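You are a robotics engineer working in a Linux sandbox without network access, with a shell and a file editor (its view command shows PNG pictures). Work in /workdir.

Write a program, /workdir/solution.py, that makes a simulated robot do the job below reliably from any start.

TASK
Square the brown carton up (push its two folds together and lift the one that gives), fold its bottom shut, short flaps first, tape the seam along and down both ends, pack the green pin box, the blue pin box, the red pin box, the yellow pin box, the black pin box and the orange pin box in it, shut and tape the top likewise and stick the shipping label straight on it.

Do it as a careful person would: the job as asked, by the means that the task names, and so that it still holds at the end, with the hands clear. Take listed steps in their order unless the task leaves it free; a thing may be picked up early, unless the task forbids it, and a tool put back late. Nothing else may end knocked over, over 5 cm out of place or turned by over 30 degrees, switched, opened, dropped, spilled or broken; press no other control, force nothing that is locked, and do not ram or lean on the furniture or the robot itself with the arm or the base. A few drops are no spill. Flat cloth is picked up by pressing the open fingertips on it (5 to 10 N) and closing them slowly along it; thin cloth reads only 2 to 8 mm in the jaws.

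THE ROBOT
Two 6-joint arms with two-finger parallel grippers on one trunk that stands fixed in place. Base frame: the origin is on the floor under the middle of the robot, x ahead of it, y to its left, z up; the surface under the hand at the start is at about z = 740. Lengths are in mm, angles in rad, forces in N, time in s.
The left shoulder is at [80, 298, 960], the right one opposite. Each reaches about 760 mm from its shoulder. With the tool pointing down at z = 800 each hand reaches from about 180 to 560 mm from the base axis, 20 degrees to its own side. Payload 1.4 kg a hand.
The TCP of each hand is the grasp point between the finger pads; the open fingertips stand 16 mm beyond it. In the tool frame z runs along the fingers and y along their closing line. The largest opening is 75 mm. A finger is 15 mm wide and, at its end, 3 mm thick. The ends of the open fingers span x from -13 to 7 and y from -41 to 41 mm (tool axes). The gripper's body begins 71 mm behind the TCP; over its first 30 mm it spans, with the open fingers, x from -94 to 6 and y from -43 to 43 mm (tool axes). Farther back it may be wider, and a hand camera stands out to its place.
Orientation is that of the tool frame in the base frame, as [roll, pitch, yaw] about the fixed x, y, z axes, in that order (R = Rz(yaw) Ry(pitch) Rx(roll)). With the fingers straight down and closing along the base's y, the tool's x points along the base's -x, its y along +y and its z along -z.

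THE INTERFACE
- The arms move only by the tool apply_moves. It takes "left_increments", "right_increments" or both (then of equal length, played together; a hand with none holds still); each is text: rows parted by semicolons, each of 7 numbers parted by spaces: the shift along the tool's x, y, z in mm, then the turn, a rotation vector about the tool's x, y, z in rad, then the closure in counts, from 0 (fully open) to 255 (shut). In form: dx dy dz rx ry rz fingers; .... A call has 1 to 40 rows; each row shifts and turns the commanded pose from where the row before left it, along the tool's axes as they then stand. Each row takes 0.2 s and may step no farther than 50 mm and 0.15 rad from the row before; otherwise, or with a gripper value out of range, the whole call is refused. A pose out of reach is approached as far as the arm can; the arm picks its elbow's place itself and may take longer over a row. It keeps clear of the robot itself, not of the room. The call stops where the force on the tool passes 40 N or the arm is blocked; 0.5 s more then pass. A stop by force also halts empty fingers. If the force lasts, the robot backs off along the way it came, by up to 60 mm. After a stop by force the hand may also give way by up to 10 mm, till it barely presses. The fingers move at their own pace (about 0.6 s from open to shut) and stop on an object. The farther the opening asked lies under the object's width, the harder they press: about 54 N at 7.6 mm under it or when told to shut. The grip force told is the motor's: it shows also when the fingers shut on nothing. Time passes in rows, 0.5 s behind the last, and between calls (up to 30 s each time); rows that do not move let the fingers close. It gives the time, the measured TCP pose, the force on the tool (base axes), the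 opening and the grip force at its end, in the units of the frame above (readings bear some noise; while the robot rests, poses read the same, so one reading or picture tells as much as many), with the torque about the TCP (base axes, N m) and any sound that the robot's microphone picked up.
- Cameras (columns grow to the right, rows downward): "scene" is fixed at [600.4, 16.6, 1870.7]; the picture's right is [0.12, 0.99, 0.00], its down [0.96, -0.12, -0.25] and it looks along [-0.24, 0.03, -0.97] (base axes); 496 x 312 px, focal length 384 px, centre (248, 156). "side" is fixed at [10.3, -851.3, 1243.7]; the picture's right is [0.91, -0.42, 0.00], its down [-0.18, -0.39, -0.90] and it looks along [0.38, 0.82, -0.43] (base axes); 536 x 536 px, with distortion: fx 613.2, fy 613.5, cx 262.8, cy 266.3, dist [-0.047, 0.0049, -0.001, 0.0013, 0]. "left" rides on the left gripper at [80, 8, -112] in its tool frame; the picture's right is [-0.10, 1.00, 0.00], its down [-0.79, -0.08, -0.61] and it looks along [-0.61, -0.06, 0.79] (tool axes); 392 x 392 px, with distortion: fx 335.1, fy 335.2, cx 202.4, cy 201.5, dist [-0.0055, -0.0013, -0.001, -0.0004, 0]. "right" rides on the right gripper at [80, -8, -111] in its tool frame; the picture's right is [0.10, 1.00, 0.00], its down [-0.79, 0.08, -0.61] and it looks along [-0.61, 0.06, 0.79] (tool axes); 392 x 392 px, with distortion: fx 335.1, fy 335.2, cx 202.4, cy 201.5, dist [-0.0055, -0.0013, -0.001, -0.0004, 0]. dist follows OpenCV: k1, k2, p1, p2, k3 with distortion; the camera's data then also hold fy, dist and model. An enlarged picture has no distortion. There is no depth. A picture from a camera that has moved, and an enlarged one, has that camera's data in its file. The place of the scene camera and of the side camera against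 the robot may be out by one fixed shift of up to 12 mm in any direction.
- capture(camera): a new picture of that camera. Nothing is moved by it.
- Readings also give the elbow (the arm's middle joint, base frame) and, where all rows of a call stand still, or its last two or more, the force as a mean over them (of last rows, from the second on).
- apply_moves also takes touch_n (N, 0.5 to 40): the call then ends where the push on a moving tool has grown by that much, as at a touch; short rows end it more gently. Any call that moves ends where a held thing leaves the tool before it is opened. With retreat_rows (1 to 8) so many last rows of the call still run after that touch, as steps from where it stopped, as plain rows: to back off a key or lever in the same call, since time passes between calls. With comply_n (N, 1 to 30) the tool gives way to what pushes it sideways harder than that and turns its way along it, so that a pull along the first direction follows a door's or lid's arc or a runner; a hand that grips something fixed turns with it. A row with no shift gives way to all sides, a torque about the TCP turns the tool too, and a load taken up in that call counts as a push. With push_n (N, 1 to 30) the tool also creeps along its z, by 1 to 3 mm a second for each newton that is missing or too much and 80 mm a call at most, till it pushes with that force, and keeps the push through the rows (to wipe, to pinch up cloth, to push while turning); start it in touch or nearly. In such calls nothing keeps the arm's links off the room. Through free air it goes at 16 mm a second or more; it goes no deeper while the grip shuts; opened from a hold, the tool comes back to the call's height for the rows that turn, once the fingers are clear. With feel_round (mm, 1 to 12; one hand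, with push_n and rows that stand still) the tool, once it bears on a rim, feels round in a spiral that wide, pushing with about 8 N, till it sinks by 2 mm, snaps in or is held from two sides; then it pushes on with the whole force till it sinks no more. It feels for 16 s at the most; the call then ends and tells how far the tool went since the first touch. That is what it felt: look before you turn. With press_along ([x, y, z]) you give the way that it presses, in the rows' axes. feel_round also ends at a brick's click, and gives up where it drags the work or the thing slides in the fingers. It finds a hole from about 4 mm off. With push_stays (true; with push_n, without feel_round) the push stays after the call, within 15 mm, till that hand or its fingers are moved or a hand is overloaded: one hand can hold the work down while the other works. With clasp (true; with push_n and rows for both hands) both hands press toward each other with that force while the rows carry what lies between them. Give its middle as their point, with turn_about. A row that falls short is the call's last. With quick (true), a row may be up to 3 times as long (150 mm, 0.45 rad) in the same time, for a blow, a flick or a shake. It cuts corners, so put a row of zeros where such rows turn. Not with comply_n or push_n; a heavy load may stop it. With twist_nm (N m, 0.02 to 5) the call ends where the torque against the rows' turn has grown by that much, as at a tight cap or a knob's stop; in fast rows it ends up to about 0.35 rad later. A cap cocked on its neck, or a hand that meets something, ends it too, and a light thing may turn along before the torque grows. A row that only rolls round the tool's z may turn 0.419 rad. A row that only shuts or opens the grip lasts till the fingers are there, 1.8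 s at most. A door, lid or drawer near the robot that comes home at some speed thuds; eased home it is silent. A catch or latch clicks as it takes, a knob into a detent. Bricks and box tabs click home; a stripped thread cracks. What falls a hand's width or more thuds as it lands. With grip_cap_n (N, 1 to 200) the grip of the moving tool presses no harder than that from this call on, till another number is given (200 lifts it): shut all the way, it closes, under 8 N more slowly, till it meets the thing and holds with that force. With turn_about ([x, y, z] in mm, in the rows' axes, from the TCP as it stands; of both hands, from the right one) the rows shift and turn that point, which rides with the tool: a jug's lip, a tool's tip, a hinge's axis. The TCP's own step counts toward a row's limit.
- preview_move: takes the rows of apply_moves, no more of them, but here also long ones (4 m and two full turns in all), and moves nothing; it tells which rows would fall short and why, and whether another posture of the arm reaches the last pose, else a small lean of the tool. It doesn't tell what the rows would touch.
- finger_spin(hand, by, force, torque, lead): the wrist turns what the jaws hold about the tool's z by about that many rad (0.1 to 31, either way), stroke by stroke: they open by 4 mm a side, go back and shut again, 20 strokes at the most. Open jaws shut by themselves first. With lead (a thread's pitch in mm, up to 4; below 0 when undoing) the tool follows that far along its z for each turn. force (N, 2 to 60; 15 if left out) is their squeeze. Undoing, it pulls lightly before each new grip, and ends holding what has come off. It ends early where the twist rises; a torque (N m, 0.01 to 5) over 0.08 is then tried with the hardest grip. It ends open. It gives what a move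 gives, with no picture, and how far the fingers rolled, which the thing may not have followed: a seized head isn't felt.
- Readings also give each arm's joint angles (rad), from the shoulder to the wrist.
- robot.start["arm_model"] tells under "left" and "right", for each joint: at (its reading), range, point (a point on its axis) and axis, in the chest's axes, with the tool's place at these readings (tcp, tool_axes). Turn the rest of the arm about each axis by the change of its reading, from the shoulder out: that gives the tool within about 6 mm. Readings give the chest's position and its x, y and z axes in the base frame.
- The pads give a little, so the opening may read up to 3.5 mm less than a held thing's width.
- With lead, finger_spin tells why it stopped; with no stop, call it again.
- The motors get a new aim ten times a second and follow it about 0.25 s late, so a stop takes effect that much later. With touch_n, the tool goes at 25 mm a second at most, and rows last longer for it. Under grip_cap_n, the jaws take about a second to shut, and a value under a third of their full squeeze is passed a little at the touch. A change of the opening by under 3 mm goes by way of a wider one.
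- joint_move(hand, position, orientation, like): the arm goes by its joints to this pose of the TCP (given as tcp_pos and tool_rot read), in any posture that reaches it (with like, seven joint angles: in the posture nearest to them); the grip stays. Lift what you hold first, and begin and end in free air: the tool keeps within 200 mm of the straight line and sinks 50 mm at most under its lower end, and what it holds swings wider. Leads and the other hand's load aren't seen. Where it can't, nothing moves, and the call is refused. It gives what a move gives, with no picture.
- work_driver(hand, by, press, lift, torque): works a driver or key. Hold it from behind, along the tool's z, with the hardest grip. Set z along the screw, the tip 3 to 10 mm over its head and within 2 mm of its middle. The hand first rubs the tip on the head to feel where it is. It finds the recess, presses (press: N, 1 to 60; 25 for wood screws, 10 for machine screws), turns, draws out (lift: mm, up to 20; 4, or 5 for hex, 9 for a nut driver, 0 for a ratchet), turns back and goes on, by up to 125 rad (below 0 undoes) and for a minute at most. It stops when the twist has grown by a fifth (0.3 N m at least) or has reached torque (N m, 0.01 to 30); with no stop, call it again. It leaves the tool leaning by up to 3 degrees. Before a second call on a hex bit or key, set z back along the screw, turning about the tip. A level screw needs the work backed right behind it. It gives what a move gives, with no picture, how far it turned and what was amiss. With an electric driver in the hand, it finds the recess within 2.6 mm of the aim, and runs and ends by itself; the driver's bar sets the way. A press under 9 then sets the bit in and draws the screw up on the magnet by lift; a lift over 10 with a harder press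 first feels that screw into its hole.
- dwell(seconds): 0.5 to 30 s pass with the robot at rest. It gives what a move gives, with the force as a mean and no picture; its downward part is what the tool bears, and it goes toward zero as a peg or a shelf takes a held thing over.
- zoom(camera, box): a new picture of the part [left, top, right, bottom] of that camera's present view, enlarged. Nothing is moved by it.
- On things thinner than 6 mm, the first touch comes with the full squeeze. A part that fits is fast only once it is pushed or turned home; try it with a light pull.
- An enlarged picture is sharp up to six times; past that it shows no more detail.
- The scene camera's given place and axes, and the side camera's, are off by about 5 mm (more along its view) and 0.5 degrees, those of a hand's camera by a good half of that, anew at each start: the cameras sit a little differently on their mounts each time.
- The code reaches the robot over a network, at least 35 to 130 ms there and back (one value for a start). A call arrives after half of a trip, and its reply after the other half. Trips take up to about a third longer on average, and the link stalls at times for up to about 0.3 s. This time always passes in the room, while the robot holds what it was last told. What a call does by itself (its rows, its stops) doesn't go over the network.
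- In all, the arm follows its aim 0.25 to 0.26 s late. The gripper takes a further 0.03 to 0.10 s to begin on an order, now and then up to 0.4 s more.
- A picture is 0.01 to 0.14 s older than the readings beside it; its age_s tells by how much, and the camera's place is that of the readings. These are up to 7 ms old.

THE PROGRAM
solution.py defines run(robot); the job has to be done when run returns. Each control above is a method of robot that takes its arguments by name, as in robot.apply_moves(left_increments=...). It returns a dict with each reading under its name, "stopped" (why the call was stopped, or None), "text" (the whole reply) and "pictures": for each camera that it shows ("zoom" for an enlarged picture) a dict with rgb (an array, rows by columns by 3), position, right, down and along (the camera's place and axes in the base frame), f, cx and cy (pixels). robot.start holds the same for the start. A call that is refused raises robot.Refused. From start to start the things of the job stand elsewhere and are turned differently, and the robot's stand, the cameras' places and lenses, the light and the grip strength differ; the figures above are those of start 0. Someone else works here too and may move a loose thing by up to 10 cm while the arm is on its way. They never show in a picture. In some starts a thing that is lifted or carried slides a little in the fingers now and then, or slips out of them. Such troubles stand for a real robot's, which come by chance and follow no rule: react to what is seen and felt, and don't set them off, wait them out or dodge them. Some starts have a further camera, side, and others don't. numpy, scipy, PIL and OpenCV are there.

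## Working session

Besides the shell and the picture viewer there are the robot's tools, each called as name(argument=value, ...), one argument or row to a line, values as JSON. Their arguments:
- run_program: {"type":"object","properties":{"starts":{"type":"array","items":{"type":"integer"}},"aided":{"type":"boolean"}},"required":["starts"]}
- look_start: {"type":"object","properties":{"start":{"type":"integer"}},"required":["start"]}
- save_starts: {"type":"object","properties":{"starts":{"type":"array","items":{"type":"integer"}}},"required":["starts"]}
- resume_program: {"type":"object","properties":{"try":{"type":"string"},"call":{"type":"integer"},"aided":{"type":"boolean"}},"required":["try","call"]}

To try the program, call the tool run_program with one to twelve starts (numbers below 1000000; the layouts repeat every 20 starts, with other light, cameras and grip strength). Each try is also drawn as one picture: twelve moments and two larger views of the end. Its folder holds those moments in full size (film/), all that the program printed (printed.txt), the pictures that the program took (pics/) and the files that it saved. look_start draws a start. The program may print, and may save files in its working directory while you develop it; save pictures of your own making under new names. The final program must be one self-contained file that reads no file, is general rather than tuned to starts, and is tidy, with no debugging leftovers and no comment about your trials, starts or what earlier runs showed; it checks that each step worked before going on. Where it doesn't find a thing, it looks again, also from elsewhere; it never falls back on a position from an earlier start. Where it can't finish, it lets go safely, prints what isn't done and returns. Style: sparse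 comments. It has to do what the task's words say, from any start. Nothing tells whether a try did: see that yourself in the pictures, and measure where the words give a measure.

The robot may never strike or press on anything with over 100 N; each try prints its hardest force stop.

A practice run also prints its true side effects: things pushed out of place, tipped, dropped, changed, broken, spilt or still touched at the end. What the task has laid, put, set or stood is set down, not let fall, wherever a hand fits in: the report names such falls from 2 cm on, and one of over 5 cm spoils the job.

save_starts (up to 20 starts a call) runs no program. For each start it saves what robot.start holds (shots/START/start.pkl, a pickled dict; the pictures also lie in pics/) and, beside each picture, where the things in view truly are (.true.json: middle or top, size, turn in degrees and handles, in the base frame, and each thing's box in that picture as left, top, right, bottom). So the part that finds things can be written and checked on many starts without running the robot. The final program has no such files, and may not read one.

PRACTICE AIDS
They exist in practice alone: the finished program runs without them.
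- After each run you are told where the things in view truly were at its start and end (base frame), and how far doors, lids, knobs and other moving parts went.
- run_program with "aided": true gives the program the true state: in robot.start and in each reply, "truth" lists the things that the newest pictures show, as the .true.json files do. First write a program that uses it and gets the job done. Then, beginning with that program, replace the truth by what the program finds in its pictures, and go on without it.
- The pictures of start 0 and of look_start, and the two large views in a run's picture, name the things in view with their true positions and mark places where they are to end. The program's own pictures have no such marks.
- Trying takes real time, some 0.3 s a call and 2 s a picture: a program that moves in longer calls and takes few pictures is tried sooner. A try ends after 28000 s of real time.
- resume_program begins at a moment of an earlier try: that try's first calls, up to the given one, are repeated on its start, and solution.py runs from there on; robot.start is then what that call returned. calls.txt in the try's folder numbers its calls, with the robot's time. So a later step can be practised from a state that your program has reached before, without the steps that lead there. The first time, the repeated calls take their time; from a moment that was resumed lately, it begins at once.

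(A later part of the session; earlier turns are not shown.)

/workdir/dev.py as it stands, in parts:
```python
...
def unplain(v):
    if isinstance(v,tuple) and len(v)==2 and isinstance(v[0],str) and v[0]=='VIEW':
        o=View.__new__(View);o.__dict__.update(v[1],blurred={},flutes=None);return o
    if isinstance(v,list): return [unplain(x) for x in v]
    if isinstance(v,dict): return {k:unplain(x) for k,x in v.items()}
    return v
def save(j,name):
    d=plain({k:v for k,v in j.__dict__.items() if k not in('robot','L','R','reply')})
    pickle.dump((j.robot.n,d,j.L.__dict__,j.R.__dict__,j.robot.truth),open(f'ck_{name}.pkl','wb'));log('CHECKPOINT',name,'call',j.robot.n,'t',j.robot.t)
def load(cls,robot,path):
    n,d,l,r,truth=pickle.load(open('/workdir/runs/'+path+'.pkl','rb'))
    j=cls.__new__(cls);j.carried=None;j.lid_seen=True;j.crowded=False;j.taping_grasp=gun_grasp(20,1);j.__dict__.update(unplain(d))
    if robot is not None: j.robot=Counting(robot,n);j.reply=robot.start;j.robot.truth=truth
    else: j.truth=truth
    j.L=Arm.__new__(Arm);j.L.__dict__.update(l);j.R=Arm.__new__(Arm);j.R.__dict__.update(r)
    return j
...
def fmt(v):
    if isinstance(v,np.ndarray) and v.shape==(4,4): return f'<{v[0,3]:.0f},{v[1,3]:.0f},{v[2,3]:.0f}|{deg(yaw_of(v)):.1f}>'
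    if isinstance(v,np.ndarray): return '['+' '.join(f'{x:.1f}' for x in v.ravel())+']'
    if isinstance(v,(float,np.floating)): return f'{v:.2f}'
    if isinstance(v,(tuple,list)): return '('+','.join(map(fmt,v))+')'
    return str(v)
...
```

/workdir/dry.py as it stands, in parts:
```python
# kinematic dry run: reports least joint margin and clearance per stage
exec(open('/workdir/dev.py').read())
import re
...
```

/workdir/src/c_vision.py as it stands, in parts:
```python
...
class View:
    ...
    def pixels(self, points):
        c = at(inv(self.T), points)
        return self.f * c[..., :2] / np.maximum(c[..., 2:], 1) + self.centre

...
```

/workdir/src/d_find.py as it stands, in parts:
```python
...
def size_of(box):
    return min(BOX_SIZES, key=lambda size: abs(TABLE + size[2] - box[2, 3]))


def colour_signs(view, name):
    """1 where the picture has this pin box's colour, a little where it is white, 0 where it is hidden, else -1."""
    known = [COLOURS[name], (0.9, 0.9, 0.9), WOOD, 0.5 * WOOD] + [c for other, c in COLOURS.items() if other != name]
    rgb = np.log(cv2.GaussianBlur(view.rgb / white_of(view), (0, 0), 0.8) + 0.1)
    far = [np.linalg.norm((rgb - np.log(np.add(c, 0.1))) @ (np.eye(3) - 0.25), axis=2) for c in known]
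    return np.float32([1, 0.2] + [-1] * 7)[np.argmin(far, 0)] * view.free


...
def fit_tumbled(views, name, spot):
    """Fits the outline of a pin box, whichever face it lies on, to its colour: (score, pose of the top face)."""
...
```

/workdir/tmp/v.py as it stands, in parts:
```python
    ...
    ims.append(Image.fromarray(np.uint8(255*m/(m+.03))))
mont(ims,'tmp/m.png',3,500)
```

```bash
cd /workdir; cat src/e_sight.py; cat src/c_vision.py; ls runs/060_start*/t_*.pkl; cat dev.py | head -120
```

```text
GUN_BALLS = np.array([[-285, 33, 0, 18], [-255, 33, 0, 18], [-225, 33, 0, 18], [-195, 33, 0, 18], [-106, 58, 0, 56],
                      [-60, 20, 0, 30], [-150, 45, 0, 30], [-25, 10, 0, 26], [0, 0, 0, 22]], float)


GUN_PLAN = np.array([[a, 33, -5, 12] for a in range(-285, -150, 20)] + [[-106, 58, -15, 55], [-150, 45, -15, 15], [-60, 15, -15, 20],
                     [-25, 15, -15, 20], [0, 0, -15, 13]], float)


def gun_blocks(gun):
    return [block(gun, -297, -160, 21, 45, -29, 16), block(gun, -165, -50, 4, 114, -29, 29),
            block(gun, -60, 13, -13, 40, -29, 29)]


def flat_blocks(flat):
    return [block(flat, -128, 128, -272, 112, 0, 12)]


class Sight(Motion):
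    def __init__(self, robot):
        super().__init__(robot)
        picture = robot.start["pictures"]["scene"]
        self.scene = View(picture, camera_pose(picture))
        self.leaflet = self.gun = self.gun_home = self.label = self.carton = self.carried = None
        self.boxes, self.packed, self.lid_seen, self.crowded = {}, [], True, False

    def hand_view(self, arm, box=(0, 0, 392, 392)):
        picture = self.robot.zoom(camera=arm.name, box=[int(v) for v in box])["pictures"]["zoom"]
        view = View(picture, arm.now @ arm.mount, arm)
        half = arm.gap / 2
        for s in (-1, 1):
            finger = [[9, s * (half - 1), 19], [9, s * (half + 5), 19], [9, s * (half + 14), -20],
                      [9, s * (half + 50), -75], [9, s * (half - 2), -75], [-16, s * (half - 2), 19],
                      [-55, s * (half - 2), -55], [-16, s * (half + 5), 19]]
            outline = cv2.convexHull(view.pixels(at(arm.now, finger)).astype(np.int32))
            cv2.fillConvexPoly(view.free, outline, 0)
        view.free[max(0, int(view.centre[1] + 0.42 * view.f)):] = 0
        view.hide(self.other(arm).balls()[4:])
        return view

    def scene_view(self, middle, reach):
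        """Enlarges the scene camera's picture round a point."""
        corners = self.scene.pixels([middle + reach * rz(a)[:, 0] for a in rad(np.arange(0, 360, 45))])
        size = self.scene.rgb.shape[1::-1]
        low, high = np.clip(corners.min(0), 0, np.subtract(size, 40)), np.clip(corners.max(0) + 1, 40, size)
        picture = self.robot.zoom(camera="scene", box=[int(v) for v in (*low, *high)])["pictures"]["zoom"]
        view = View(picture, self.scene.T)
        for arm in (self.L, self.R):
            view.hide(arm.balls())
        return view

    def view_from(self, arm, target, distance, tilts=(10, 25, 40, 55)):
        """Takes a picture of a place from as steeply above it as the arm can."""
        near = arm.ik(arm.aim)
        bearing = math.atan2(target[1] + 300 * arm.side, target[0] - 60)

        def posed(option):
            tilt, swing, roll = rad(option)
            frame = pose(rz(bearing + swing) @ ry(-tilt) @ rz(roll) @ axes(-Z, Y), target)
            return frame @ pose(None, -distance * Z) @ pose(rx(-0.22)) @ inv(arm.mount)

        def worth(option, floor):
            T = posed(option)
            cost = option[0] / 60 + 0.15 * abs(arm.ik(T) - near).max()
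            return min(0.7, self.ease(arm, [T], (), (floor + cost) / 3)) * 3 - cost

        option, _ = best_of(itertools.product(tilts, (0, -35, 35), (0, -45, 45, -90, 90)), worth)
        arm.fingers = 0
        self.travel({arm: posed(option)})
        return self.hand_view(arm)

    def calibrate(self):
        """Looks over the table with all three cameras, and fits the robot's model to the pictures."""
        L, R = self.L, self.R
        self.park(L, R)
        views = [self.scene_view(vec(*middle), reach) for middle, reach in
                 (((430, 310, 760), 290), ((590, 0, 860), 270), ((370, -60, 750), 300), ((400, -430, 780), 270))]
        for left, right in zip(TOUR["left"], TOUR["right"]):
            self.travel({L: np.array(left), R: np.array(right)})
            views += [self.hand_view(L), self.hand_view(R)]
            if right[0] > 1:
                views.insert(4, self.scene_view(vec(400, -480, 780), 300))
        bundle = Bundle(views, (L, R))
        if len(bundle.points) < 30:
            raise Failed("the cameras' pictures could not be matched")
        for arm, x in ((L, bundle.x), (R, bundle.x[15:])):
            arm.offset, arm.shift, arm.last = x[:6], bundle.shift(arm.side)[0], None
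            arm.mount = arm.nominal_mount @ pose(rot(x[6:9]), x[9:12])
        for view in views + [self.scene]:
            view.T = bundle.camera(view)[0]
        self.survey(views, bundle.points)

    def survey(self, views, points):
        left = [view for view in views if view.side < 0]
        self.leaflet = find_leaflet(points, views[1:2])
        self.blocks["leaflet"] = [block(self.leaflet @ pose(ry(LEAFLET_LEAN)), -2, 70, -214, 214, 0, 310),
                                  block(self.leaflet, 0, 136, -214, 214, 0, 60)]
        self.blocks["wall"] = [block(self.leaflet, 130, 300, -1000, 1000, -100, 1000)]
        for view in views[:1] + left:
            if len(self.boxes) < len(COLOURS):
                for name, (_, box) in find_boxes(view, self.on_table(-130, 350), (260, 260)).items():
                    self.set_box(name, self.boxes.get(name, box))
        self.set_gun(self.seek("tape gun", find_gun, self.on_table(-130, -350), (230, 200), views[4:2:-1]))
        self.set_label(self.seek("label", find_label, self.on_table(-160, -490), (230, 180), views[4:2:-1]))
        self.carton = find_flat(views[2:3], level(*self.on_table(-190, 40), TABLE), 130)[1]
        self.blocks["carton"] = flat_blocks(self.carton)

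    def seek(self, name, find, middle, half, views):
        """Looks for a thing on the right in these views, then with the right hand from above."""
        places = ([*(middle[:2] + shift), TABLE + 50] for shift in ((0, 0), (-90, 0), (90, 0), (0, 90), (0, -90)))
        for view in itertools.chain(views, (self.view_from(self.R, vec(*place), 340) for place in places)):
            found = find(view, middle, half)
            if found is not None:
                return found
        raise Failed(f"the {name} was not found")

    def on_table(self, x, y):
        """A place on the table, from the foot of the leaflet."""
        return at(self.leaflet, [x, y, 0])[:2]

    def set_box(self, name, box):
        half = size_of(box) / 2
        self.boxes[name], self.blocks[name] = box, [(shifted(box, -half[2] * Z), half)]

    def set_gun(self, gun):
        self.gun, self.blocks["gun"] = gun, gun_blocks(gun)

    def set_label(self, label):
        self.label = label
        self.blocks["feeder"] = [block(label, -60, 60, -34, 86, -75, 0)]
        self.blocks["label"] = [block(label, -38, 38, -57, 57, -75, 1)]


TOUR = {"left": [[-0.46, 0.59, 1.19, 1.4, 0.49, 0.05], [-0.37, 0.18, 2.52, 0.48, 0.41, 0.6],
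                 [0.75, -0.79, 2.22, 0.61, 1.66, 0.89], [1.2, -0.42, 2.06, 1.15, 2.12, 1.67],
                 [0.25, 0.63, 1.06, 1.31, 1.27, 0.38], [0.67, 0.41, 1.62, 1.4, 2.29, -0.65],
                 [1.19, -0.04, 2.48, 0.11, 2.64, -1.78], [0.53, 0.11, 2.42, -0.48, 2.16, -0.69]],
        "right": [[0.95, -0.19, 1.44, 1.2, 2.13, -1.61], [0.16, 0.14, 2.35, -0.5, 0.94, 0.25],
                  [0.38, 0.36, 0.99, 1.37, 1.44, 0.37], [-0.22, 0.65, 1.25, 1.33, 0.84, -0.18],
                  [0.74, -0.1, 2.52, -0.11, 1.69, 0.72], [1.1, -0.35, 2.2, 1.07, 2.2, 1.79],
                  [0.01, -0.42, 2.37, 0.17, 0.85, 1.86], [-0.03, 0.55, 1.32, 1.25, 0.51, 1.41]]}


class View:
    """A picture without distortion and the place of its camera."""

    def __init__(self, picture, T, arm=None):
        self.rgb, self.T = np.ascontiguousarray(picture["rgb"]), T
        self.f, self.centre = picture["f"], vec(picture["cx"], picture["cy"]) - 0.5
        self.side, self.links = (arm.side, arm.links) if arm else (0, None)
        self.free, self.blurred, self.flutes = np.ones(self.rgb.shape[:2], np.uint8), {}, None

    def pixels(self, points):
        c = at(inv(self.T), points)
        return self.f * c[..., :2] / np.maximum(c[..., 2:], 1) + self.centre

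    def rays(self, pixels):
        d = (np.asarray(pixels, float) - self.centre) / self.f
        return np.concatenate([d, np.ones_like(d[..., :1])], -1) @ self.T[:3, :3].T

    def on_level(self, pixels, z):
        d = self.rays(pixels)
        return self.T[:3, 3] + d * (z - self.T[2, 3]) / np.minimum(d[..., 2:], -1e-3)

    def plan(self, frame, half, step=1.0):
        """The picture laid on a frame's x-y plane (rows run along x), and where it shows anything."""
        n = np.round(np.divide(half, step)).astype(int)
        B = (inv(self.T) @ frame)[:3]
        B = np.column_stack([B[:, 1] * step, B[:, 0] * step, B[:, 3] - step * (B[:, :2] @ n)])
        H = np.array([[self.f, 0, self.centre[0]], [0, self.f, self.centre[1]], [0, 0, 1]]) @ B
        size, flags = (2 * int(n[1]) + 1, 2 * int(n[0]) + 1), cv2.WARP_INVERSE_MAP
        coarser = min(8, round(step * self.f / max(50, (inv(self.T) @ frame)[2, 3])))
        if coarser not in self.blurred:
            self.blurred[coarser] = cv2.GaussianBlur(self.rgb.astype(np.float32), (0, 0), 0.3 * coarser + 0.1)
        rgb = self.blurred[coarser]
        ahead = B[2, 0] * np.arange(size[0]) + B[2, 1] * np.arange(size[1])[:, None] + B[2, 2] > 30
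        return (cv2.warpPerspective(rgb, H, size, flags=flags | cv2.INTER_LINEAR, borderMode=cv2.BORDER_REPLICATE),
                cv2.warpPerspective(self.free, H, size, flags=flags | cv2.INTER_NEAREST) * ahead)

    def hide(self, balls):
        for c, r in zip(at(inv(self.T), balls[:, :3]), balls[:, 3]):
            if c[2] > r + 10:
                u = np.clip(self.f * c[:2] / c[2] + self.centre, -1e4, 1e4)
                cv2.circle(self.free, (int(u[0]), int(u[1])), int(1.15 * self.f * r / c[2]) + 2, 0, -1)

    def every_pixel(self):
        return np.mgrid[:self.free.shape[0], :self.free.shape[1]][::-1].transpose(1, 2, 0)

    def shows(self, blocks):
        """The pixels whose rays meet any of the blocks."""
        rays, met = self.rays(self.every_pixel()), np.zeros(self.free.shape, bool)
        for T, half in blocks:
            a, b = ((s * half - at(inv(T), self.T[:3, 3])) / (rays @ T[:3, :3] + 1e-9) for s in (-1, 1))
            met |= np.minimum(a, b).max(2).clip(0) < np.maximum(a, b).min(2)
        return met


def features(view):
    sift = cv2.SIFT_create(700, contrastThreshold=0.02, enable_precise_upscale=True)
    keys, marks = sift.detectAndCompute(cv2.cvtColor(view.rgb, cv2.COLOR_RGB2GRAY), view.free)
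    if len(keys) < 2:
        return np.zeros((0, 2)), np.zeros((0, 128))
    return (np.array([k.pt for k in keys]) - view.centre) / view.f, np.sqrt(marks / marks.sum(1, keepdims=True))


def crossing(origins, rays, index):
    """For each index, the point nearest to its rays."""
    rays = rays / np.linalg.norm(rays, axis=1, keepdims=True)
    across = np.eye(3) - rays[:, :, None] * rays[:, None, :]
    A, b = summed(index, across), summed(index, across @ origins[..., None])
    return np.linalg.solve(A + 1e-7 * np.eye(3), b)[..., 0]


def summed(index, values):
    return np.add.reduceat(values, np.flatnonzero(np.r_[1, np.diff(index)]))


def matches(views, marks):
    """Pairs of (view, feature) that look alike."""
    pairs = []
    for i, k in itertools.combinations(range(len(views)), 2):
        if (views[i].side or views[k].side) and len(marks[i]) and len(marks[k]):
            far = 2 - 2 * marks[i] @ marks[k].T
            best, two = far.argmin(1), np.partition(far, 1, axis=1)[:, :2]
            good = np.flatnonzero((two[:, 0] < 0.55 * two[:, 1]) & (far.argmin(0)[best] == np.arange(len(best))))
            pairs += [((i, a), (k, best[a])) for a in good]
    return pairs


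def joined(pairs):
    parent, tracks = {}, {}

    def root(a):
        while parent.setdefault(a, a) != a:
            a = parent[a]
        return a

    for a, b in pairs:
        parent[root(a)] = root(b)
    for a in parent:
        tracks.setdefault(root(a), []).append(a)
    return [t for t in tracks.values() if len({i for i, _ in t}) == len(t)]


class Bundle:
    """Fits each arm's joint offsets, camera mount and base shift, and the scene camera's place, to the views."""
    SPREAD = np.r_[np.tile(np.repeat([0.01, 0.05, 0.004, 2, 4], 3), 2), [0.01] * 3, [8] * 3]

    def __init__(self, views, arms):
        self.views, self.arms = views, {arm.side: arm for arm in arms}
        self.spots, marks = zip(*map(features, views))
        self.x = np.zeros(36)
        pairs = matches(views, marks)
        pairs = [p for p, ok in zip(pairs, self.adjust(pairs, [40])[1] < 45) if ok]
        self.adjust(pairs[::1 + len(pairs) // 2500], [25, 25, 12, 12, 6, 6, 3, 3, 1.5, 1.5], True)
        tracks = joined([p for p, ok in zip(pairs, self.adjust(pairs, [1])[1] < 2.0) if ok])
        points, miss = self.adjust(tracks, [1.5, 1, 0.7, 0.5, 0.5, 0.5], True, 0.001)
        self.points = points[(miss < 1) & (np.array([len(t) for t in tracks]) > 2)]
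        self.ties = sum(m < 1 and any(not views[i].side for i, _ in t) for t, m in zip(tracks, miss))

    def shift(self, side):
        """The readings are nearly true at the pose in which the arm started."""
        x, home = self.x[15 * (side > 0):], self.arms[side].home
        T, points, ways = chain(side, home + x[:6])
        return x[12:15] + fk(side, home)[:3, 3] - T[:3, 3], -np.cross(ways, T[:3, 3] - points)

    def camera(self, view, slack=0.0):
        """Its pose, and the twist of that pose for each unknown."""
        x, twists = self.x, np.zeros((36, 6))
        if view.side:
            first = 15 * (view.side > 0)
            T, points, ways = chain(view.side, view.links + x[first:first + 6] + slack)
            shift, change = self.shift(view.side)
            twists[first:first + 6] = np.c_[ways, np.cross(points + shift, ways) + change]
            twists[first + 12:first + 15, 3:] = np.eye(3)
            own = np.c_[ways, np.cross(points + shift, ways)]
            T, first = shifted(T, shift) @ self.arms[view.side].nominal_mount, first + 6
        else:
            T, first, own = view.T, 30, np.zeros((6, 6))
        T = T @ pose(rot(x[first:first + 3]), x[first + 3:first + 6])
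        ways = T[:3, :3].T
        twists[first:first + 6] = np.block([[ways, np.cross(T[:3, 3], ways)], [0 * ways, ways]])
        return T, twists, own

    def adjust(self, tracks, scales, fit=False, slack=0.0):
        """Robust Gauss-Newton steps; slack lets each view's joints stray a little."""
        seen = np.array([i for t in tracks for i, _ in t])
        index = np.array([k for k, t in enumerate(tracks) for _ in t])
        spots = np.array([self.spots[i][a] for t in tracks for i, a in t])
        focal = np.array([v.f for v in self.views])[seen, None]
        stray = np.zeros((len(self.views), 6))
        points = None
        for scale in scales:
            poses, twists, joints = map(np.array, zip(*[self.camera(v, s * slack) for v, s in zip(self.views, stray)]))
            moves = twists * self.SPREAD[:, None]
            if slack:
                own = np.eye(len(stray))[:, :, None, None] * joints * slack
                moves = np.concatenate([moves, own.reshape(len(stray), -1, 6)], 1)
            R, origins = poses[seen, :3, :3], poses[seen, :3, 3]
            if points is None or not slack:
                points = crossing(origins, (R @ np.c_[spots, np.ones(len(spots))][..., None])[..., 0], index)
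            c = ((points[index] - origins)[:, None] @ R)[:, 0]
            depth = np.maximum(c[:, 2:], 1)
            r = (c[:, :2] / depth - spots) * focal
            inside = (abs(points - [450, 0, 880]) < [420, 900, 230]).all(1)[index] & (c[:, 2] > 80)
            miss = np.where(inside, np.linalg.norm(r, axis=1), 1e3)
            if not fit:
                break
            w = (inside / np.sqrt(scale ** 2 + miss ** 2))[:, None]
            Jp = np.concatenate([np.broadcast_to(np.eye(2), (len(c), 2, 2)), -(c[:, :2] / depth)[..., None]], 2)
            Jp = (w * focal / depth)[..., None] * Jp @ R.transpose(0, 2, 1)
            J = -np.concatenate([np.cross(points[index][:, None], Jp), Jp], 2) @ moves.transpose(0, 2, 1)[seen]
            r = (w * r)[..., None]
            Hp = np.linalg.inv(summed(index, Jp.transpose(0, 2, 1) @ Jp) + 1e-6 * np.eye(3))
            gp, W = summed(index, Jp.transpose(0, 2, 1) @ r), summed(index, J.transpose(0, 2, 1) @ Jp)
            J, WH = J.reshape(-1, J.shape[2]), W @ Hp
            prior = np.r_[self.x / self.SPREAD, stray.ravel()][:J.shape[1]]
            H = J.T @ J + np.eye(len(prior)) - np.tensordot(WH, W, ([0, 2], [0, 2]))
            step = -np.linalg.solve(H, J.T @ r.ravel() + prior - (WH @ gp).sum(0)[:, 0])
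            points = points - (Hp @ (gp + (step @ W)[..., None]))[..., 0]
            self.x += step[:36] * self.SPREAD
            if slack:
                stray += step[36:].reshape(-1, 6)
        return points, np.maximum.reduceat(miss, np.flatnonzero(np.r_[1, np.diff(index)]))
runs/060_start0/t_102.pkl
runs/060_start0/t_120.pkl
runs/060_start0/t_169.pkl
runs/060_start0/t_219.pkl
runs/060_start0/t_236.pkl
runs/060_start0/t_252.pkl
runs/060_start0/t_82.pkl
runs/060_start1/t_101.pkl
runs/060_start1/t_107.pkl
runs/060_start1/t_123.pkl
runs/060_start1/t_129.pkl
runs/060_start1/t_135.pkl
runs/060_start1/t_141.pkl
runs/060_start1/t_147.pkl
runs/060_start1/t_163.pkl
runs/060_start1/t_169.pkl
runs/060_start1/t_175.pkl
runs/060_start1/t_181.pkl
runs/060_start1/t_187.pkl
runs/060_start1/t_83.pkl
runs/060_start1/t_89.pkl
runs/060_start1/t_95.pkl
runs/060_start3/t_106.pkl
runs/060_start3/t_112.pkl
runs/060_start3/t_120.pkl
runs/060_start3/t_126.pkl
runs/060_start3/t_143.pkl
runs/060_start3/t_149.pkl
runs/060_start3/t_157.pkl
runs/060_start3/t_163.pkl
runs/060_start3/t_179.pkl
runs/060_start3/t_185.pkl
runs/060_start3/t_193.pkl
runs/060_start3/t_199.pkl
runs/060_start3/t_84.pkl
runs/060_start8/t_100.pkl
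runs/060_start8/t_121.pkl
runs/060_start8/t_127.pkl
runs/060_start8/t_133.pkl
runs/060_start8/t_139.pkl
runs/060_start8/t_145.pkl
runs/060_start8/t_162.pkl
runs/060_start8/t_168.pkl
runs/060_start8/t_174.pkl
runs/060_start8/t_180.pkl
runs/060_start8/t_186.pkl
runs/060_start8/t_202.pkl
runs/060_start8/t_208.pkl
runs/060_start8/t_214.pkl
runs/060_start8/t_220.pkl
runs/060_start8/t_226.pkl
# development harness: exec'd by the experiment solution.py
import glob as _g, pickle, time, os, sys, traceback
for _f in sorted(_g.glob('/workdir/src/*.py')): exec(compile(open(_f).read(),_f,'exec'))
from PIL import Image
np.set_printoptions(precision=1,suppress=True,linewidth=200)
_log=open('log.txt','a') if '/runs/' in os.getcwd() else sys.stdout
def log(*a):
    print(*a,file=_log,flush=True)
class Counting:
    def __init__(s,robot,n=0):
        s.r=robot;s.n=n;s.start=robot.start;s.Refused=robot.Refused;s.t=robot.start.get('t',0);s.truth={};s.pics=0;s.note(robot.start)
    def note(s,r):
        s.last=r.get('truth') or []
        for t in s.last: s.truth[t['name']+(str([round(v/60) for v in t['centre']]) if t['name']=='pin box' else '')]=t
    def __getattr__(s,k):
        f=getattr(s.r,k)
        def g(**kw):
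            s.n+=1
            r=f(**kw)
            s.t=r.get('t',s.t)
            if 'truth' in r: s.note(r)
            if r.get('stopped'): log('   STOP',s.n,r['stopped'][:70],r.get('left_force'),r.get('right_force'))
            h=[l for l in r['text'].split('\n') if l.startswith('heard') and set(l[7:].split(', '))!={'rip'}]
            if h: log('   SOUND',s.n,h)
            if 'short by' in r.get('text',''): log('   TEXT',s.n,[l for l in r['text'].split('\n') if 'short by' in l][0][:200])
            return r
        return g
def plain(v):
    if isinstance(v,View): return ('VIEW',{**v.__dict__,'blurred':{},'flutes':None})
    if isinstance(v,list): return [plain(x) for x in v]
    if isinstance(v,dict): return {k:plain(x) for k,x in v.items()}
    return v
def unplain(v):
    if isinstance(v,tuple) and len(v)==2 and isinstance(v[0],str) and v[0]=='VIEW':
        o=View.__new__(View);o.__dict__.update(v[1],blurred={},flutes=None);return o
    if isinstance(v,list): return [unplain(x) for x in v]
    if isinstance(v,dict): return {k:unplain(x) for k,x in v.items()}
    return v
def save(j,name):
    d=plain({k:v for k,v in j.__dict__.items() if k not in('robot','L','R','reply')})
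    pickle.dump((j.robot.n,d,j.L.__dict__,j.R.__dict__,j.robot.truth),open(f'ck_{name}.pkl','wb'));log('CHECKPOINT',name,'call',j.robot.n,'t',j.robot.t)
def load(cls,robot,path):
    n,d,l,r,truth=pickle.load(open('/workdir/runs/'+path+'.pkl','rb'))
    j=cls.__new__(cls);j.carried=None;j.lid_seen=True;j.crowded=False;j.taping_grasp=gun_grasp(20,1);j.__dict__.update(unplain(d))
    if robot is not None: j.robot=Counting(robot,n);j.reply=robot.start;j.robot.truth=truth
    else: j.truth=truth
    j.L=Arm.__new__(Arm);j.L.__dict__.update(l);j.R=Arm.__new__(Arm);j.R.__dict__.update(r)
    return j
_k=[0]
def keep(rgb,name):
    _k[0]+=1;Image.fromarray(rgb).save(f's{_k[0]:02d}_{name}.png')
def shot(j,name,centre,size=250,cam='side'):
    if cam not in j.cams: cam='scene'
    p=j.cams[cam];c=at(inv(camera_pose(p)),centre);u=p['f']*c[:2]/c[2]+[p['cx'],p['cy']];h=p['f']*size/c[2]
    H,W=p['shape'][:2];hx=h*W/H
    r=j.robot.zoom(camera=cam,box=[int(max(0,u[0]-hx)),int(max(0,u[1]-h)),int(min(W,u[0]+hx)),int(min(H,u[1]+h))])
    keep(r['pictures']['zoom']['rgb'],name+'_'+cam);return r.get('truth')
def cams_of(robot): return {c:{**{k:v for k,v in p.items() if k!='rgb'},'shape':p['rgb'].shape} for c,p in robot.start['pictures'].items()}
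def state(j,tag='',arms=None):
    log(tag,'n',j.robot.n,*[f"| {a.name[0]} now {a.now[:3,3]} aim-now {a.aim[:3,3]-a.now[:3,3]} dr {deg(rotvec(a.aim[:3,:3]@a.now[:3,:3].T))} F {a.force} gap {a.gap}" for a in arms or (j.L,j.R)])
def brief(T):
    s=[]
    for t in T or []:
        n=t['name'].replace('brown carton','C')
        if 'now' in t and (abs(t['now'])<3 or abs(t['now']-90)<(2 if 'wall' in n else 4)): continue
        if 'now' in t: s.append(f"{''.join(w[0] for w in n.split()[1:])}={t['now']:.0f}" if 'wall' not in n else f"{n.split()[1]}W={t['now']:.0f}")
        elif n in('C','red tape gun'): s.append(f"{n[-3:]}{[int(v) for v in t['centre']]} yaw{t['yaw']:.0f} tilt{t['tilt']}")
    return ' '.join(sorted(s))
def fresh(robot,cls):
    j=cls(Counting(robot));j.cams=cams_of(robot);return j
def tget(T,name):
    return next((t for t in T or [] if t['name']==name or t['name']=='brown carton '+name),None)
def mg(arm,Ts): return np.round([arm.margin(T) for T in Ts],2).tolist()
def look2(j,n,c,size=220):
    T=shot(j,n,vec(*c),size);T2=j.robot.capture(camera='scene').get('truth') or [];T=list({t['name']:t for t in (T or [])+T2}.values());log(n,brief(T));return T
class Fake:
    def __init__(s,k): s.start=pickle.load(open(f'/workdir/shots/{k}/start.pkl','rb'))
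def lay(cls,k):
    j=cls(Fake(k));j.__dict__.update(pickle.load(open(f'/workdir/tmp/lay{k}.pkl','rb')));return j
def plot(j,extra=(),title='',sc=.3):
    im=np.full((int(800*sc),int(1400*sc),3),255,np.uint8)
    px=lambda P:np.int32(np.c_[(750-P[:,1])*sc*1.0-10,(820-P[:,0])*sc])
    def draw(b,c):
        T,h=b;P=at(T,np.array([[sx*h[0],sy*h[1],0] for sx,sy in((1,1),(1,-1),(-1,-1),(-1,1))]));cv2.polylines(im,[px(P)],True,c,1,cv2.LINE_AA)
    draw(block(j.leaflet,-345,135,-590,520,0,0),(180,150,100));draw(PLATFORM,(128,128,128))
    for n,bs in j.blocks.items():
        if n not in('table','wall'):
            for b in bs[n=='leaflet':]: draw(b,(0,0,0))
    for bs,c in extra:
        for b in bs: draw(b,c)
    cv2.putText(im,title,(3,12),0,.4,(0,0,200),1,cv2.LINE_AA);return Image.fromarray(im)
def fmt(v):
    if isinstance(v,np.ndarray) and v.shape==(4,4): return f'<{v[0,3]:.0f},{v[1,3]:.0f},{v[2,3]:.0f}|{deg(yaw_of(v)):.1f}>'
    if isinstance(v,np.ndarray): return '['+' '.join(f'{x:.1f}' for x in v.ravel())+']'
    if isinstance(v,(float,np.floating)): return f'{v:.2f}'
    if isinstance(v,(tuple,list)): return '('+','.join(map(fmt,v))+')'
    return str(v)
def drawn(view,edges,C):
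    im=view.rgb.copy()
    for x0,x1,y0,y1,z,*_ in edges:
        p=(view.pixels(at(C,[[x0,y0,z],[x1,y1,z]]))*8).astype(int)
        for a in p: cv2.circle(im,tuple(map(int,a)),16,(0,0,255),-1,cv2.LINE_AA,3)
    return im
def devcls(cls,pics=(),truths=(),quiet=(),cks=()):
    class Dev(cls):
        def note(s,tag,*a):
            extra=''
            if tag=='tumbled':
                pickle.dump((plain(a[-1]),a[0],a[3],s.robot.last),open(f't_{s.robot.n}.pkl','wb'));a=a[:-1]
                extra=' '.join(f"box{[int(v) for v in t['centre']]}t{t['tilt']}y{t['yaw']:.0f}" for t in s.robot.last if t['name']=='pin box' and np.linalg.norm(np.subtract(t['centre'][:2],a[3][:2]))<60)
            elif a and isinstance(a[-1],list) and isinstance(a[-2],View):
                pickle.dump((plain(a[-2]),a[-1],a[-3],s.carton,s.robot.last),open(f'v_{s.robot.n}.pkl','wb'))
                if tag in pics or '*' in pics: keep(drawn(a[-2],a[-1],a[-3]),tag)
                if tag=='locate' and max(a[1])<.3 and a[0]==0: keep(drawn(a[-2],a[-1],a[-3]),tag)
                a=a[:-2]+('from',s.carton);extra=brief(s.robot.last)
            elif a and isinstance(a[-1],View):
                pickle.dump((plain(a[-1]),s.L.__dict__,s.R.__dict__,getattr(s,'grasp',None),s.boxes,s.robot.last),open(f'h_{tag}_{s.robot.n}.pkl','wb'));a=a[:-1]
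            elif tag=='failed':
                T=shot(s,tag,vec(380,0,800),480);keep(s.robot.capture(camera='scene')['pictures']['scene']['rgb'],tag)
                extra=brief(T)+' '+' '.join(f"box{[int(v) for v in t['centre']]}t{t['tilt']}" for t in s.robot.last if t['name']=='pin box')
```

```bash
cd /workdir; cat > tmp/tum.py <<'EOF'
exec(open('/workdir/dev.py').read())
import glob
def truth_of(T,spot):
    b=[t for t in T if t['name']=='pin box']
    return min(b,key=lambda t:np.linalg.norm(np.subtract(t['centre'][:2],spot[:2])))
files=sys.argv[1:]
ims=[]
for f in files:
    views,name,spot,T=pickle.load(open(f,'rb'));views=unplain(views)
    score,box=fit_tumbled(views,name,spot)
    t=truth_of(T,spot)
    print(f,name,fmt(spot),fmt(score),fmt(box),t['centre'],t['tilt'],t['yaw'],t.get('size'))
    row=[]
    for v in views:
        sg=colour_signs(v,name)
        c=np.array(list(itertools.product((-0.5, 0.5), (-0.5, 0.5), (-1, 0))))*size_of(box)
        hull=cv2.convexHull(v.pixels(at(box,c)).astype(np.int32))
        a=v.rgb.copy();cv2.polylines(a,[hull],True,(255,0,255),1)
        b=np.dstack([(sg*127+127).astype(np.uint8)]*3);cv2.polylines(b,[hull],True,(255,0,255),1)
        row+= [a,b]
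    ims.append(cv2.resize(np.hstack(row),(1400,350),interpolation=cv2.INTER_AREA))
Image.fromarray(np.vstack(ims)).save('tmp/m.png')
EOF
grep -h tumbled runs/060_start*/log.txt | cut -c1-150 | head -70; python3 tmp/tum.py runs/060_start1/t_83.pkl runs/060_start3/t_106.pkl runs/060_start8/t_121.pkl runs/060_start8/t_202.pkl
```

```text
126s #82 tumbled green 0.74 <383,374,784|153.5> [401.9 365.9 770.0] box[387, 375, 762]t90y153
164s #102 tumbled green 0.71 <392,372,815|93.8> [382.8 389.3 770.0] box[393, 374, 777]t90y52
196s #120 tumbled green 0.46 <288,259,815|65.4> [268.4 272.3 770.0] box[291, 262, 777]t90y-1
270s #169 tumbled red 0.48 <282,364,815|-64.6> [255.9 380.1 770.0] box[287, 366, 777]t90y-146
344s #219 tumbled black 0.94 <196,361,770|162.2> [259.5 410.9 770.0] box[285, 406, 777]t90y-82
374s #236 tumbled black 0.96 <195,370,770|-12.0> [260.7 421.0 770.0] box[287, 416, 777]t90y-84
397s #252 tumbled black 0.97 <195,373,770|-9.3> [261.2 426.0 770.0] box[287, 417, 777]t90y-86
128s #83 tumbled blue 0.18 <501,374,784|50.5> [510.0 394.1 770.0] box[499, 370, 762]t90y51
142s #89 tumbled blue 0.16 <499,374,784|49.9> [509.8 394.5 770.0] box[499, 370, 762]t90y51
156s #95 tumbled blue 0.18 <499,374,784|50.0> [511.5 395.2 770.0] box[499, 370, 762]t90y51
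166s #101 tumbled blue 0.19 <499,373,784|48.4> [515.6 397.7 770.0] box[499, 370, 762]t90y51
176s #107 tumbled blue 0.19 <498,375,784|-131.1> [516.0 392.6 770.0] box[499, 370, 762]t90y51
213s #123 tumbled blue 0.17 <499,374,784|50.4> [510.0 394.1 770.0] box[499, 370, 762]t90y51
226s #129 tumbled blue 0.17 <499,375,784|-129.9> [509.8 394.5 770.0] box[499, 370, 762]t90y51
240s #135 tumbled blue 0.17 <499,374,784|49.2> [511.5 395.2 770.0] box[499, 370, 762]t90y51
251s #141 tumbled blue 0.18 <500,373,784|-130.2> [514.9 396.6 770.0] box[499, 370, 762]t90y51
260s #147 tumbled blue 0.19 <499,375,784|49.7> [514.7 392.4 770.0] box[499, 370, 762]t90y51
292s #163 tumbled blue 0.16 <498,374,784|50.7> [510.0 394.1 770.0] box[499, 370, 762]t90y51
306s #169 tumbled blue 0.18 <499,375,784|48.6> [509.8 394.5 770.0] box[499, 370, 762]t90y51
320s #175 tumbled blue 0.17 <498,374,784|51.1> [511.5 395.2 770.0] box[499, 370, 762]t90y51
330s #181 tumbled blue 0.18 <500,374,784|50.8> [515.7 397.4 770.0] box[499, 370, 762]t90y51
340s #187 tumbled blue 0.18 <499,375,784|49.9> [516.7 393.0 770.0] box[499, 370, 762]t90y51
127s #84 tumbled yellow 0.41 <396,475,784|27.3> [373.5 462.9 770.0] box[402, 471, 762]t90y-152
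160s #106 tumbled yellow 0.22 <393,402,784|95.3> [388.3 426.5 770.0] box[397, 398, 762]t90y-84
174s #112 tumbled yellow 0.23 <393,402,784|95.9> [388.4 427.5 770.0] box[397, 398, 762]t90y-84
189s #120 tumbled yellow 0.24 <393,402,784|96.8> [390.2 425.7 770.0] box[397, 398, 762]t90y-84
199s #126 tumbled yellow 0.23 <393,402,784|95.7> [389.5 429.3 770.0] box[397, 398, 762]t90y-84
241s #143 tumbled yellow 0.21 <393,402,784|97.7> [388.3 426.5 770.0] box[397, 398, 762]t90y-84
254s #149 tumbled yellow 0.21 <393,402,784|-83.9> [388.4 427.5 770.0] box[397, 398, 762]t90y-84
270s #157 tumbled yellow 0.23 <394,402,784|95.9> [391.6 425.2 770.0] box[397, 398, 762]t90y-84
279s #163 tumbled yellow 0.23 <394,402,784|97.4> [388.1 429.8 770.0] box[397, 398, 762]t90y-84
316s #179 tumbled yellow 0.22 <392,402,784|95.7> [388.3 426.5 770.0] box[397, 398, 762]t90y-84
330s #185 tumbled yellow 0.21 <393,403,784|-83.3> [388.4 427.5 770.0] box[397, 398, 762]t90y-84
345s #193 tumbled yellow 0.23 <393,402,784|-83.0> [391.1 425.4 770.0] box[397, 398, 762]t90y-84
354s #199 tumbled yellow 0.23 <394,402,784|-84.1> [388.7 430.1 770.0] box[397, 398, 762]t90y-84
153s #100 tumbled red 0.44 <390,353,784|-171.5> [412.2 358.5 770.0] box[393, 349, 762]t90y11
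186s #121 tumbled red 0.30 <394,358,784|-89.5> [393.3 381.0 770.0] box[396, 353, 762]t90y90
200s #127 tumbled red 0.30 <393,358,784|89.5> [392.6 380.5 770.0] box[396, 353, 762]t90y90
213s #133 tumbled red 0.29 <393,358,784|90.2> [393.5 379.5 770.0] box[396, 353, 762]t90y90
223s #139 tumbled red 0.30 <394,358,784|89.0> [394.4 381.4 770.0] box[396, 353, 762]t90y90
233s #145 tumbled red 0.30 <394,358,784|89.4> [391.4 382.8 770.0] box[396, 353, 762]t90y90
278s #162 tumbled red 0.30 <393,358,784|90.4> [393.3 381.0 770.0] box[396, 353, 762]t90y90
292s #168 tumbled red 0.29 <393,358,784|91.0> [392.6 380.5 770.0] box[396, 353, 762]t90y90
305s #174 tumbled red 0.30 <393,358,784|-89.8> [393.5 379.5 770.0] box[396, 353, 762]t90y90
315s #180 tumbled red 0.29 <394,357,784|89.4> [394.1 381.6 770.0] box[396, 353, 762]t90y90
324s #186 tumbled red 0.30 <393,357,784|89.7> [391.1 383.0 770.0] box[396, 353, 762]t90y90
364s #202 tumbled red 0.29 <393,358,784|89.6> [393.3 381.0 770.0] box[396, 353, 762]t90y90
378s #208 tumbled red 0.29 <393,358,784|-90.9> [392.6 380.5 770.0] box[396, 353, 762]t90y90
391s #214 tumbled red 0.28 <394,358,784|89.9> [393.5 379.5 770.0] box[396, 353, 762]t90y90
401s #220 tumbled red 0.29 <394,358,784|89.2> [393.9 381.0 770.0] box[396, 353, 762]t90y90
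411s #226 tumbled red 0.32 <394,358,784|89.7> [395.0 332.6 770.0] box[396, 353, 762]t90y90
runs/060_start1/t_83.pkl blue [510.0 394.1 770.0] 0.18 <501,374,784|50.5> [499.0, 370.0, 762.0] 90 51.0 [75.0, 44.0, 30.0]
runs/060_start3/t_106.pkl yellow [388.3 426.5 770.0] 0.22 <393,402,784|95.3> [397.0, 398.0, 762.0] 90 -84.0 [75.0, 44.0, 30.0]
runs/060_start8/t_121.pkl red [393.3 381.0 770.0] 0.30 <394,358,784|-89.5> [396.0, 353.0, 762.0] 90 90.0 [75.0, 44.0, 30.0]
runs/060_start8/t_202.pkl red [393.3 381.0 770.0] 0.29 <393,358,784|89.6> [396.0, 353.0, 762.0] 90 90.0 [75.0, 44.0, 30.0]
```

View /workdir/tmp/m.png

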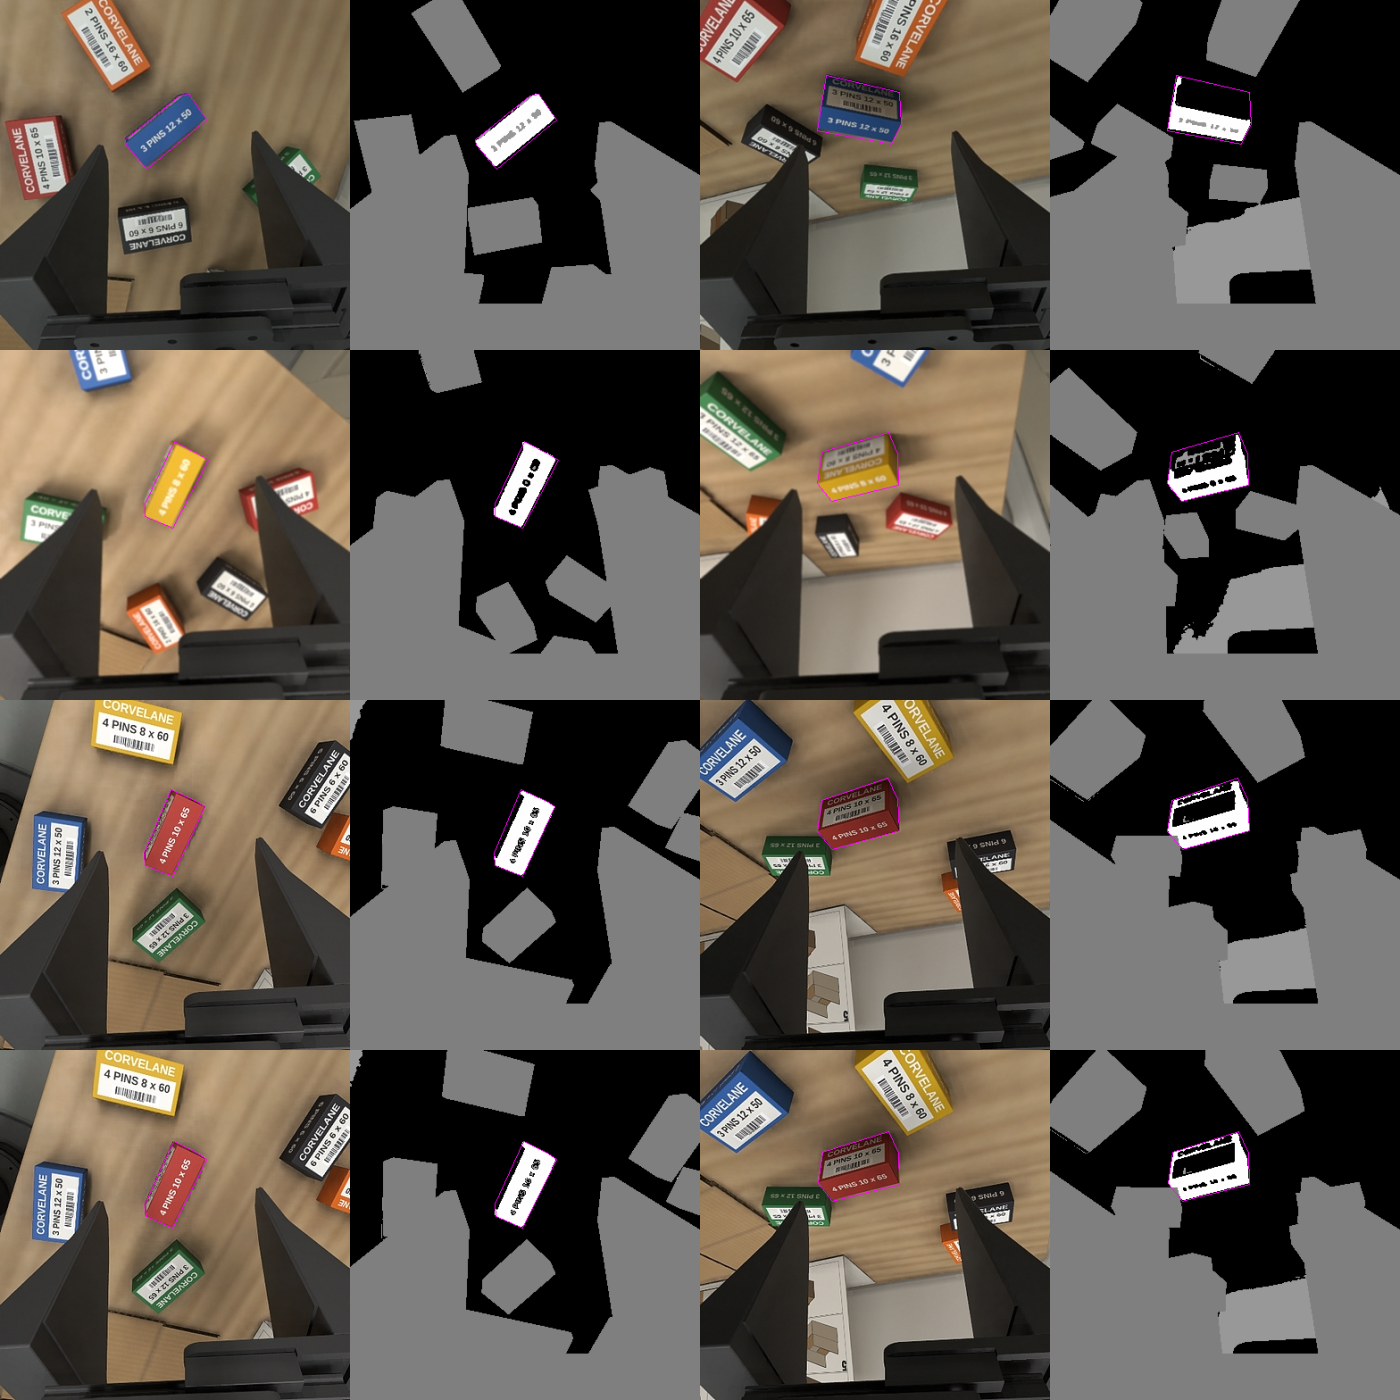

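```bash
cd /workdir; python3 tmp/tum.py runs/060_start0/t_219.pkl runs/060_start0/t_102.pkl runs/060_start0/t_120.pkl runs/060_start0/t_169.pkl; grep -n "PLATFORM" src/*.py
```

```text
runs/060_start0/t_219.pkl black [259.5 410.9 770.0] 0.94 <196,361,770|162.2> [285.0, 406.0, 777.0] 90 -82.0 [75.0, 44.0, 30.0]
runs/060_start0/t_102.pkl green [382.8 389.3 770.0] 0.71 <392,372,815|93.8> [393.0, 374.0, 777.0] 90 52.0 [75.0, 44.0, 30.0]
runs/060_start0/t_120.pkl green [268.4 272.3 770.0] 0.46 <288,259,815|65.4> [291.0, 262.0, 777.0] 90 -1.0 [75.0, 44.0, 30.0]
runs/060_start0/t_169.pkl red [255.9 380.1 770.0] 0.48 <282,364,815|-64.6> [287.0, 366.0, 777.0] 90 -146.0 [75.0, 44.0, 30.0]
src/b_motion.py:5:PLATFORM = (pose(None, [0, 0, 825]), vec(161, 428, 31))
src/b_motion.py:108:        return min(outside(np.vstack([links[4:], hull]), [PLATFORM]), between(hull, links[:5]) - 6)
src/b_motion.py:208:            gaps += [outside(load, [PLATFORM]) + 10, between(load, np.vstack([balls[:5], [60, -300 * arm.side, 900, 50]]))]
src/i_pack.py:47:        view.free[view.shows(self.things(("table", "wall", name)) + [PLATFORM])] = 0
```

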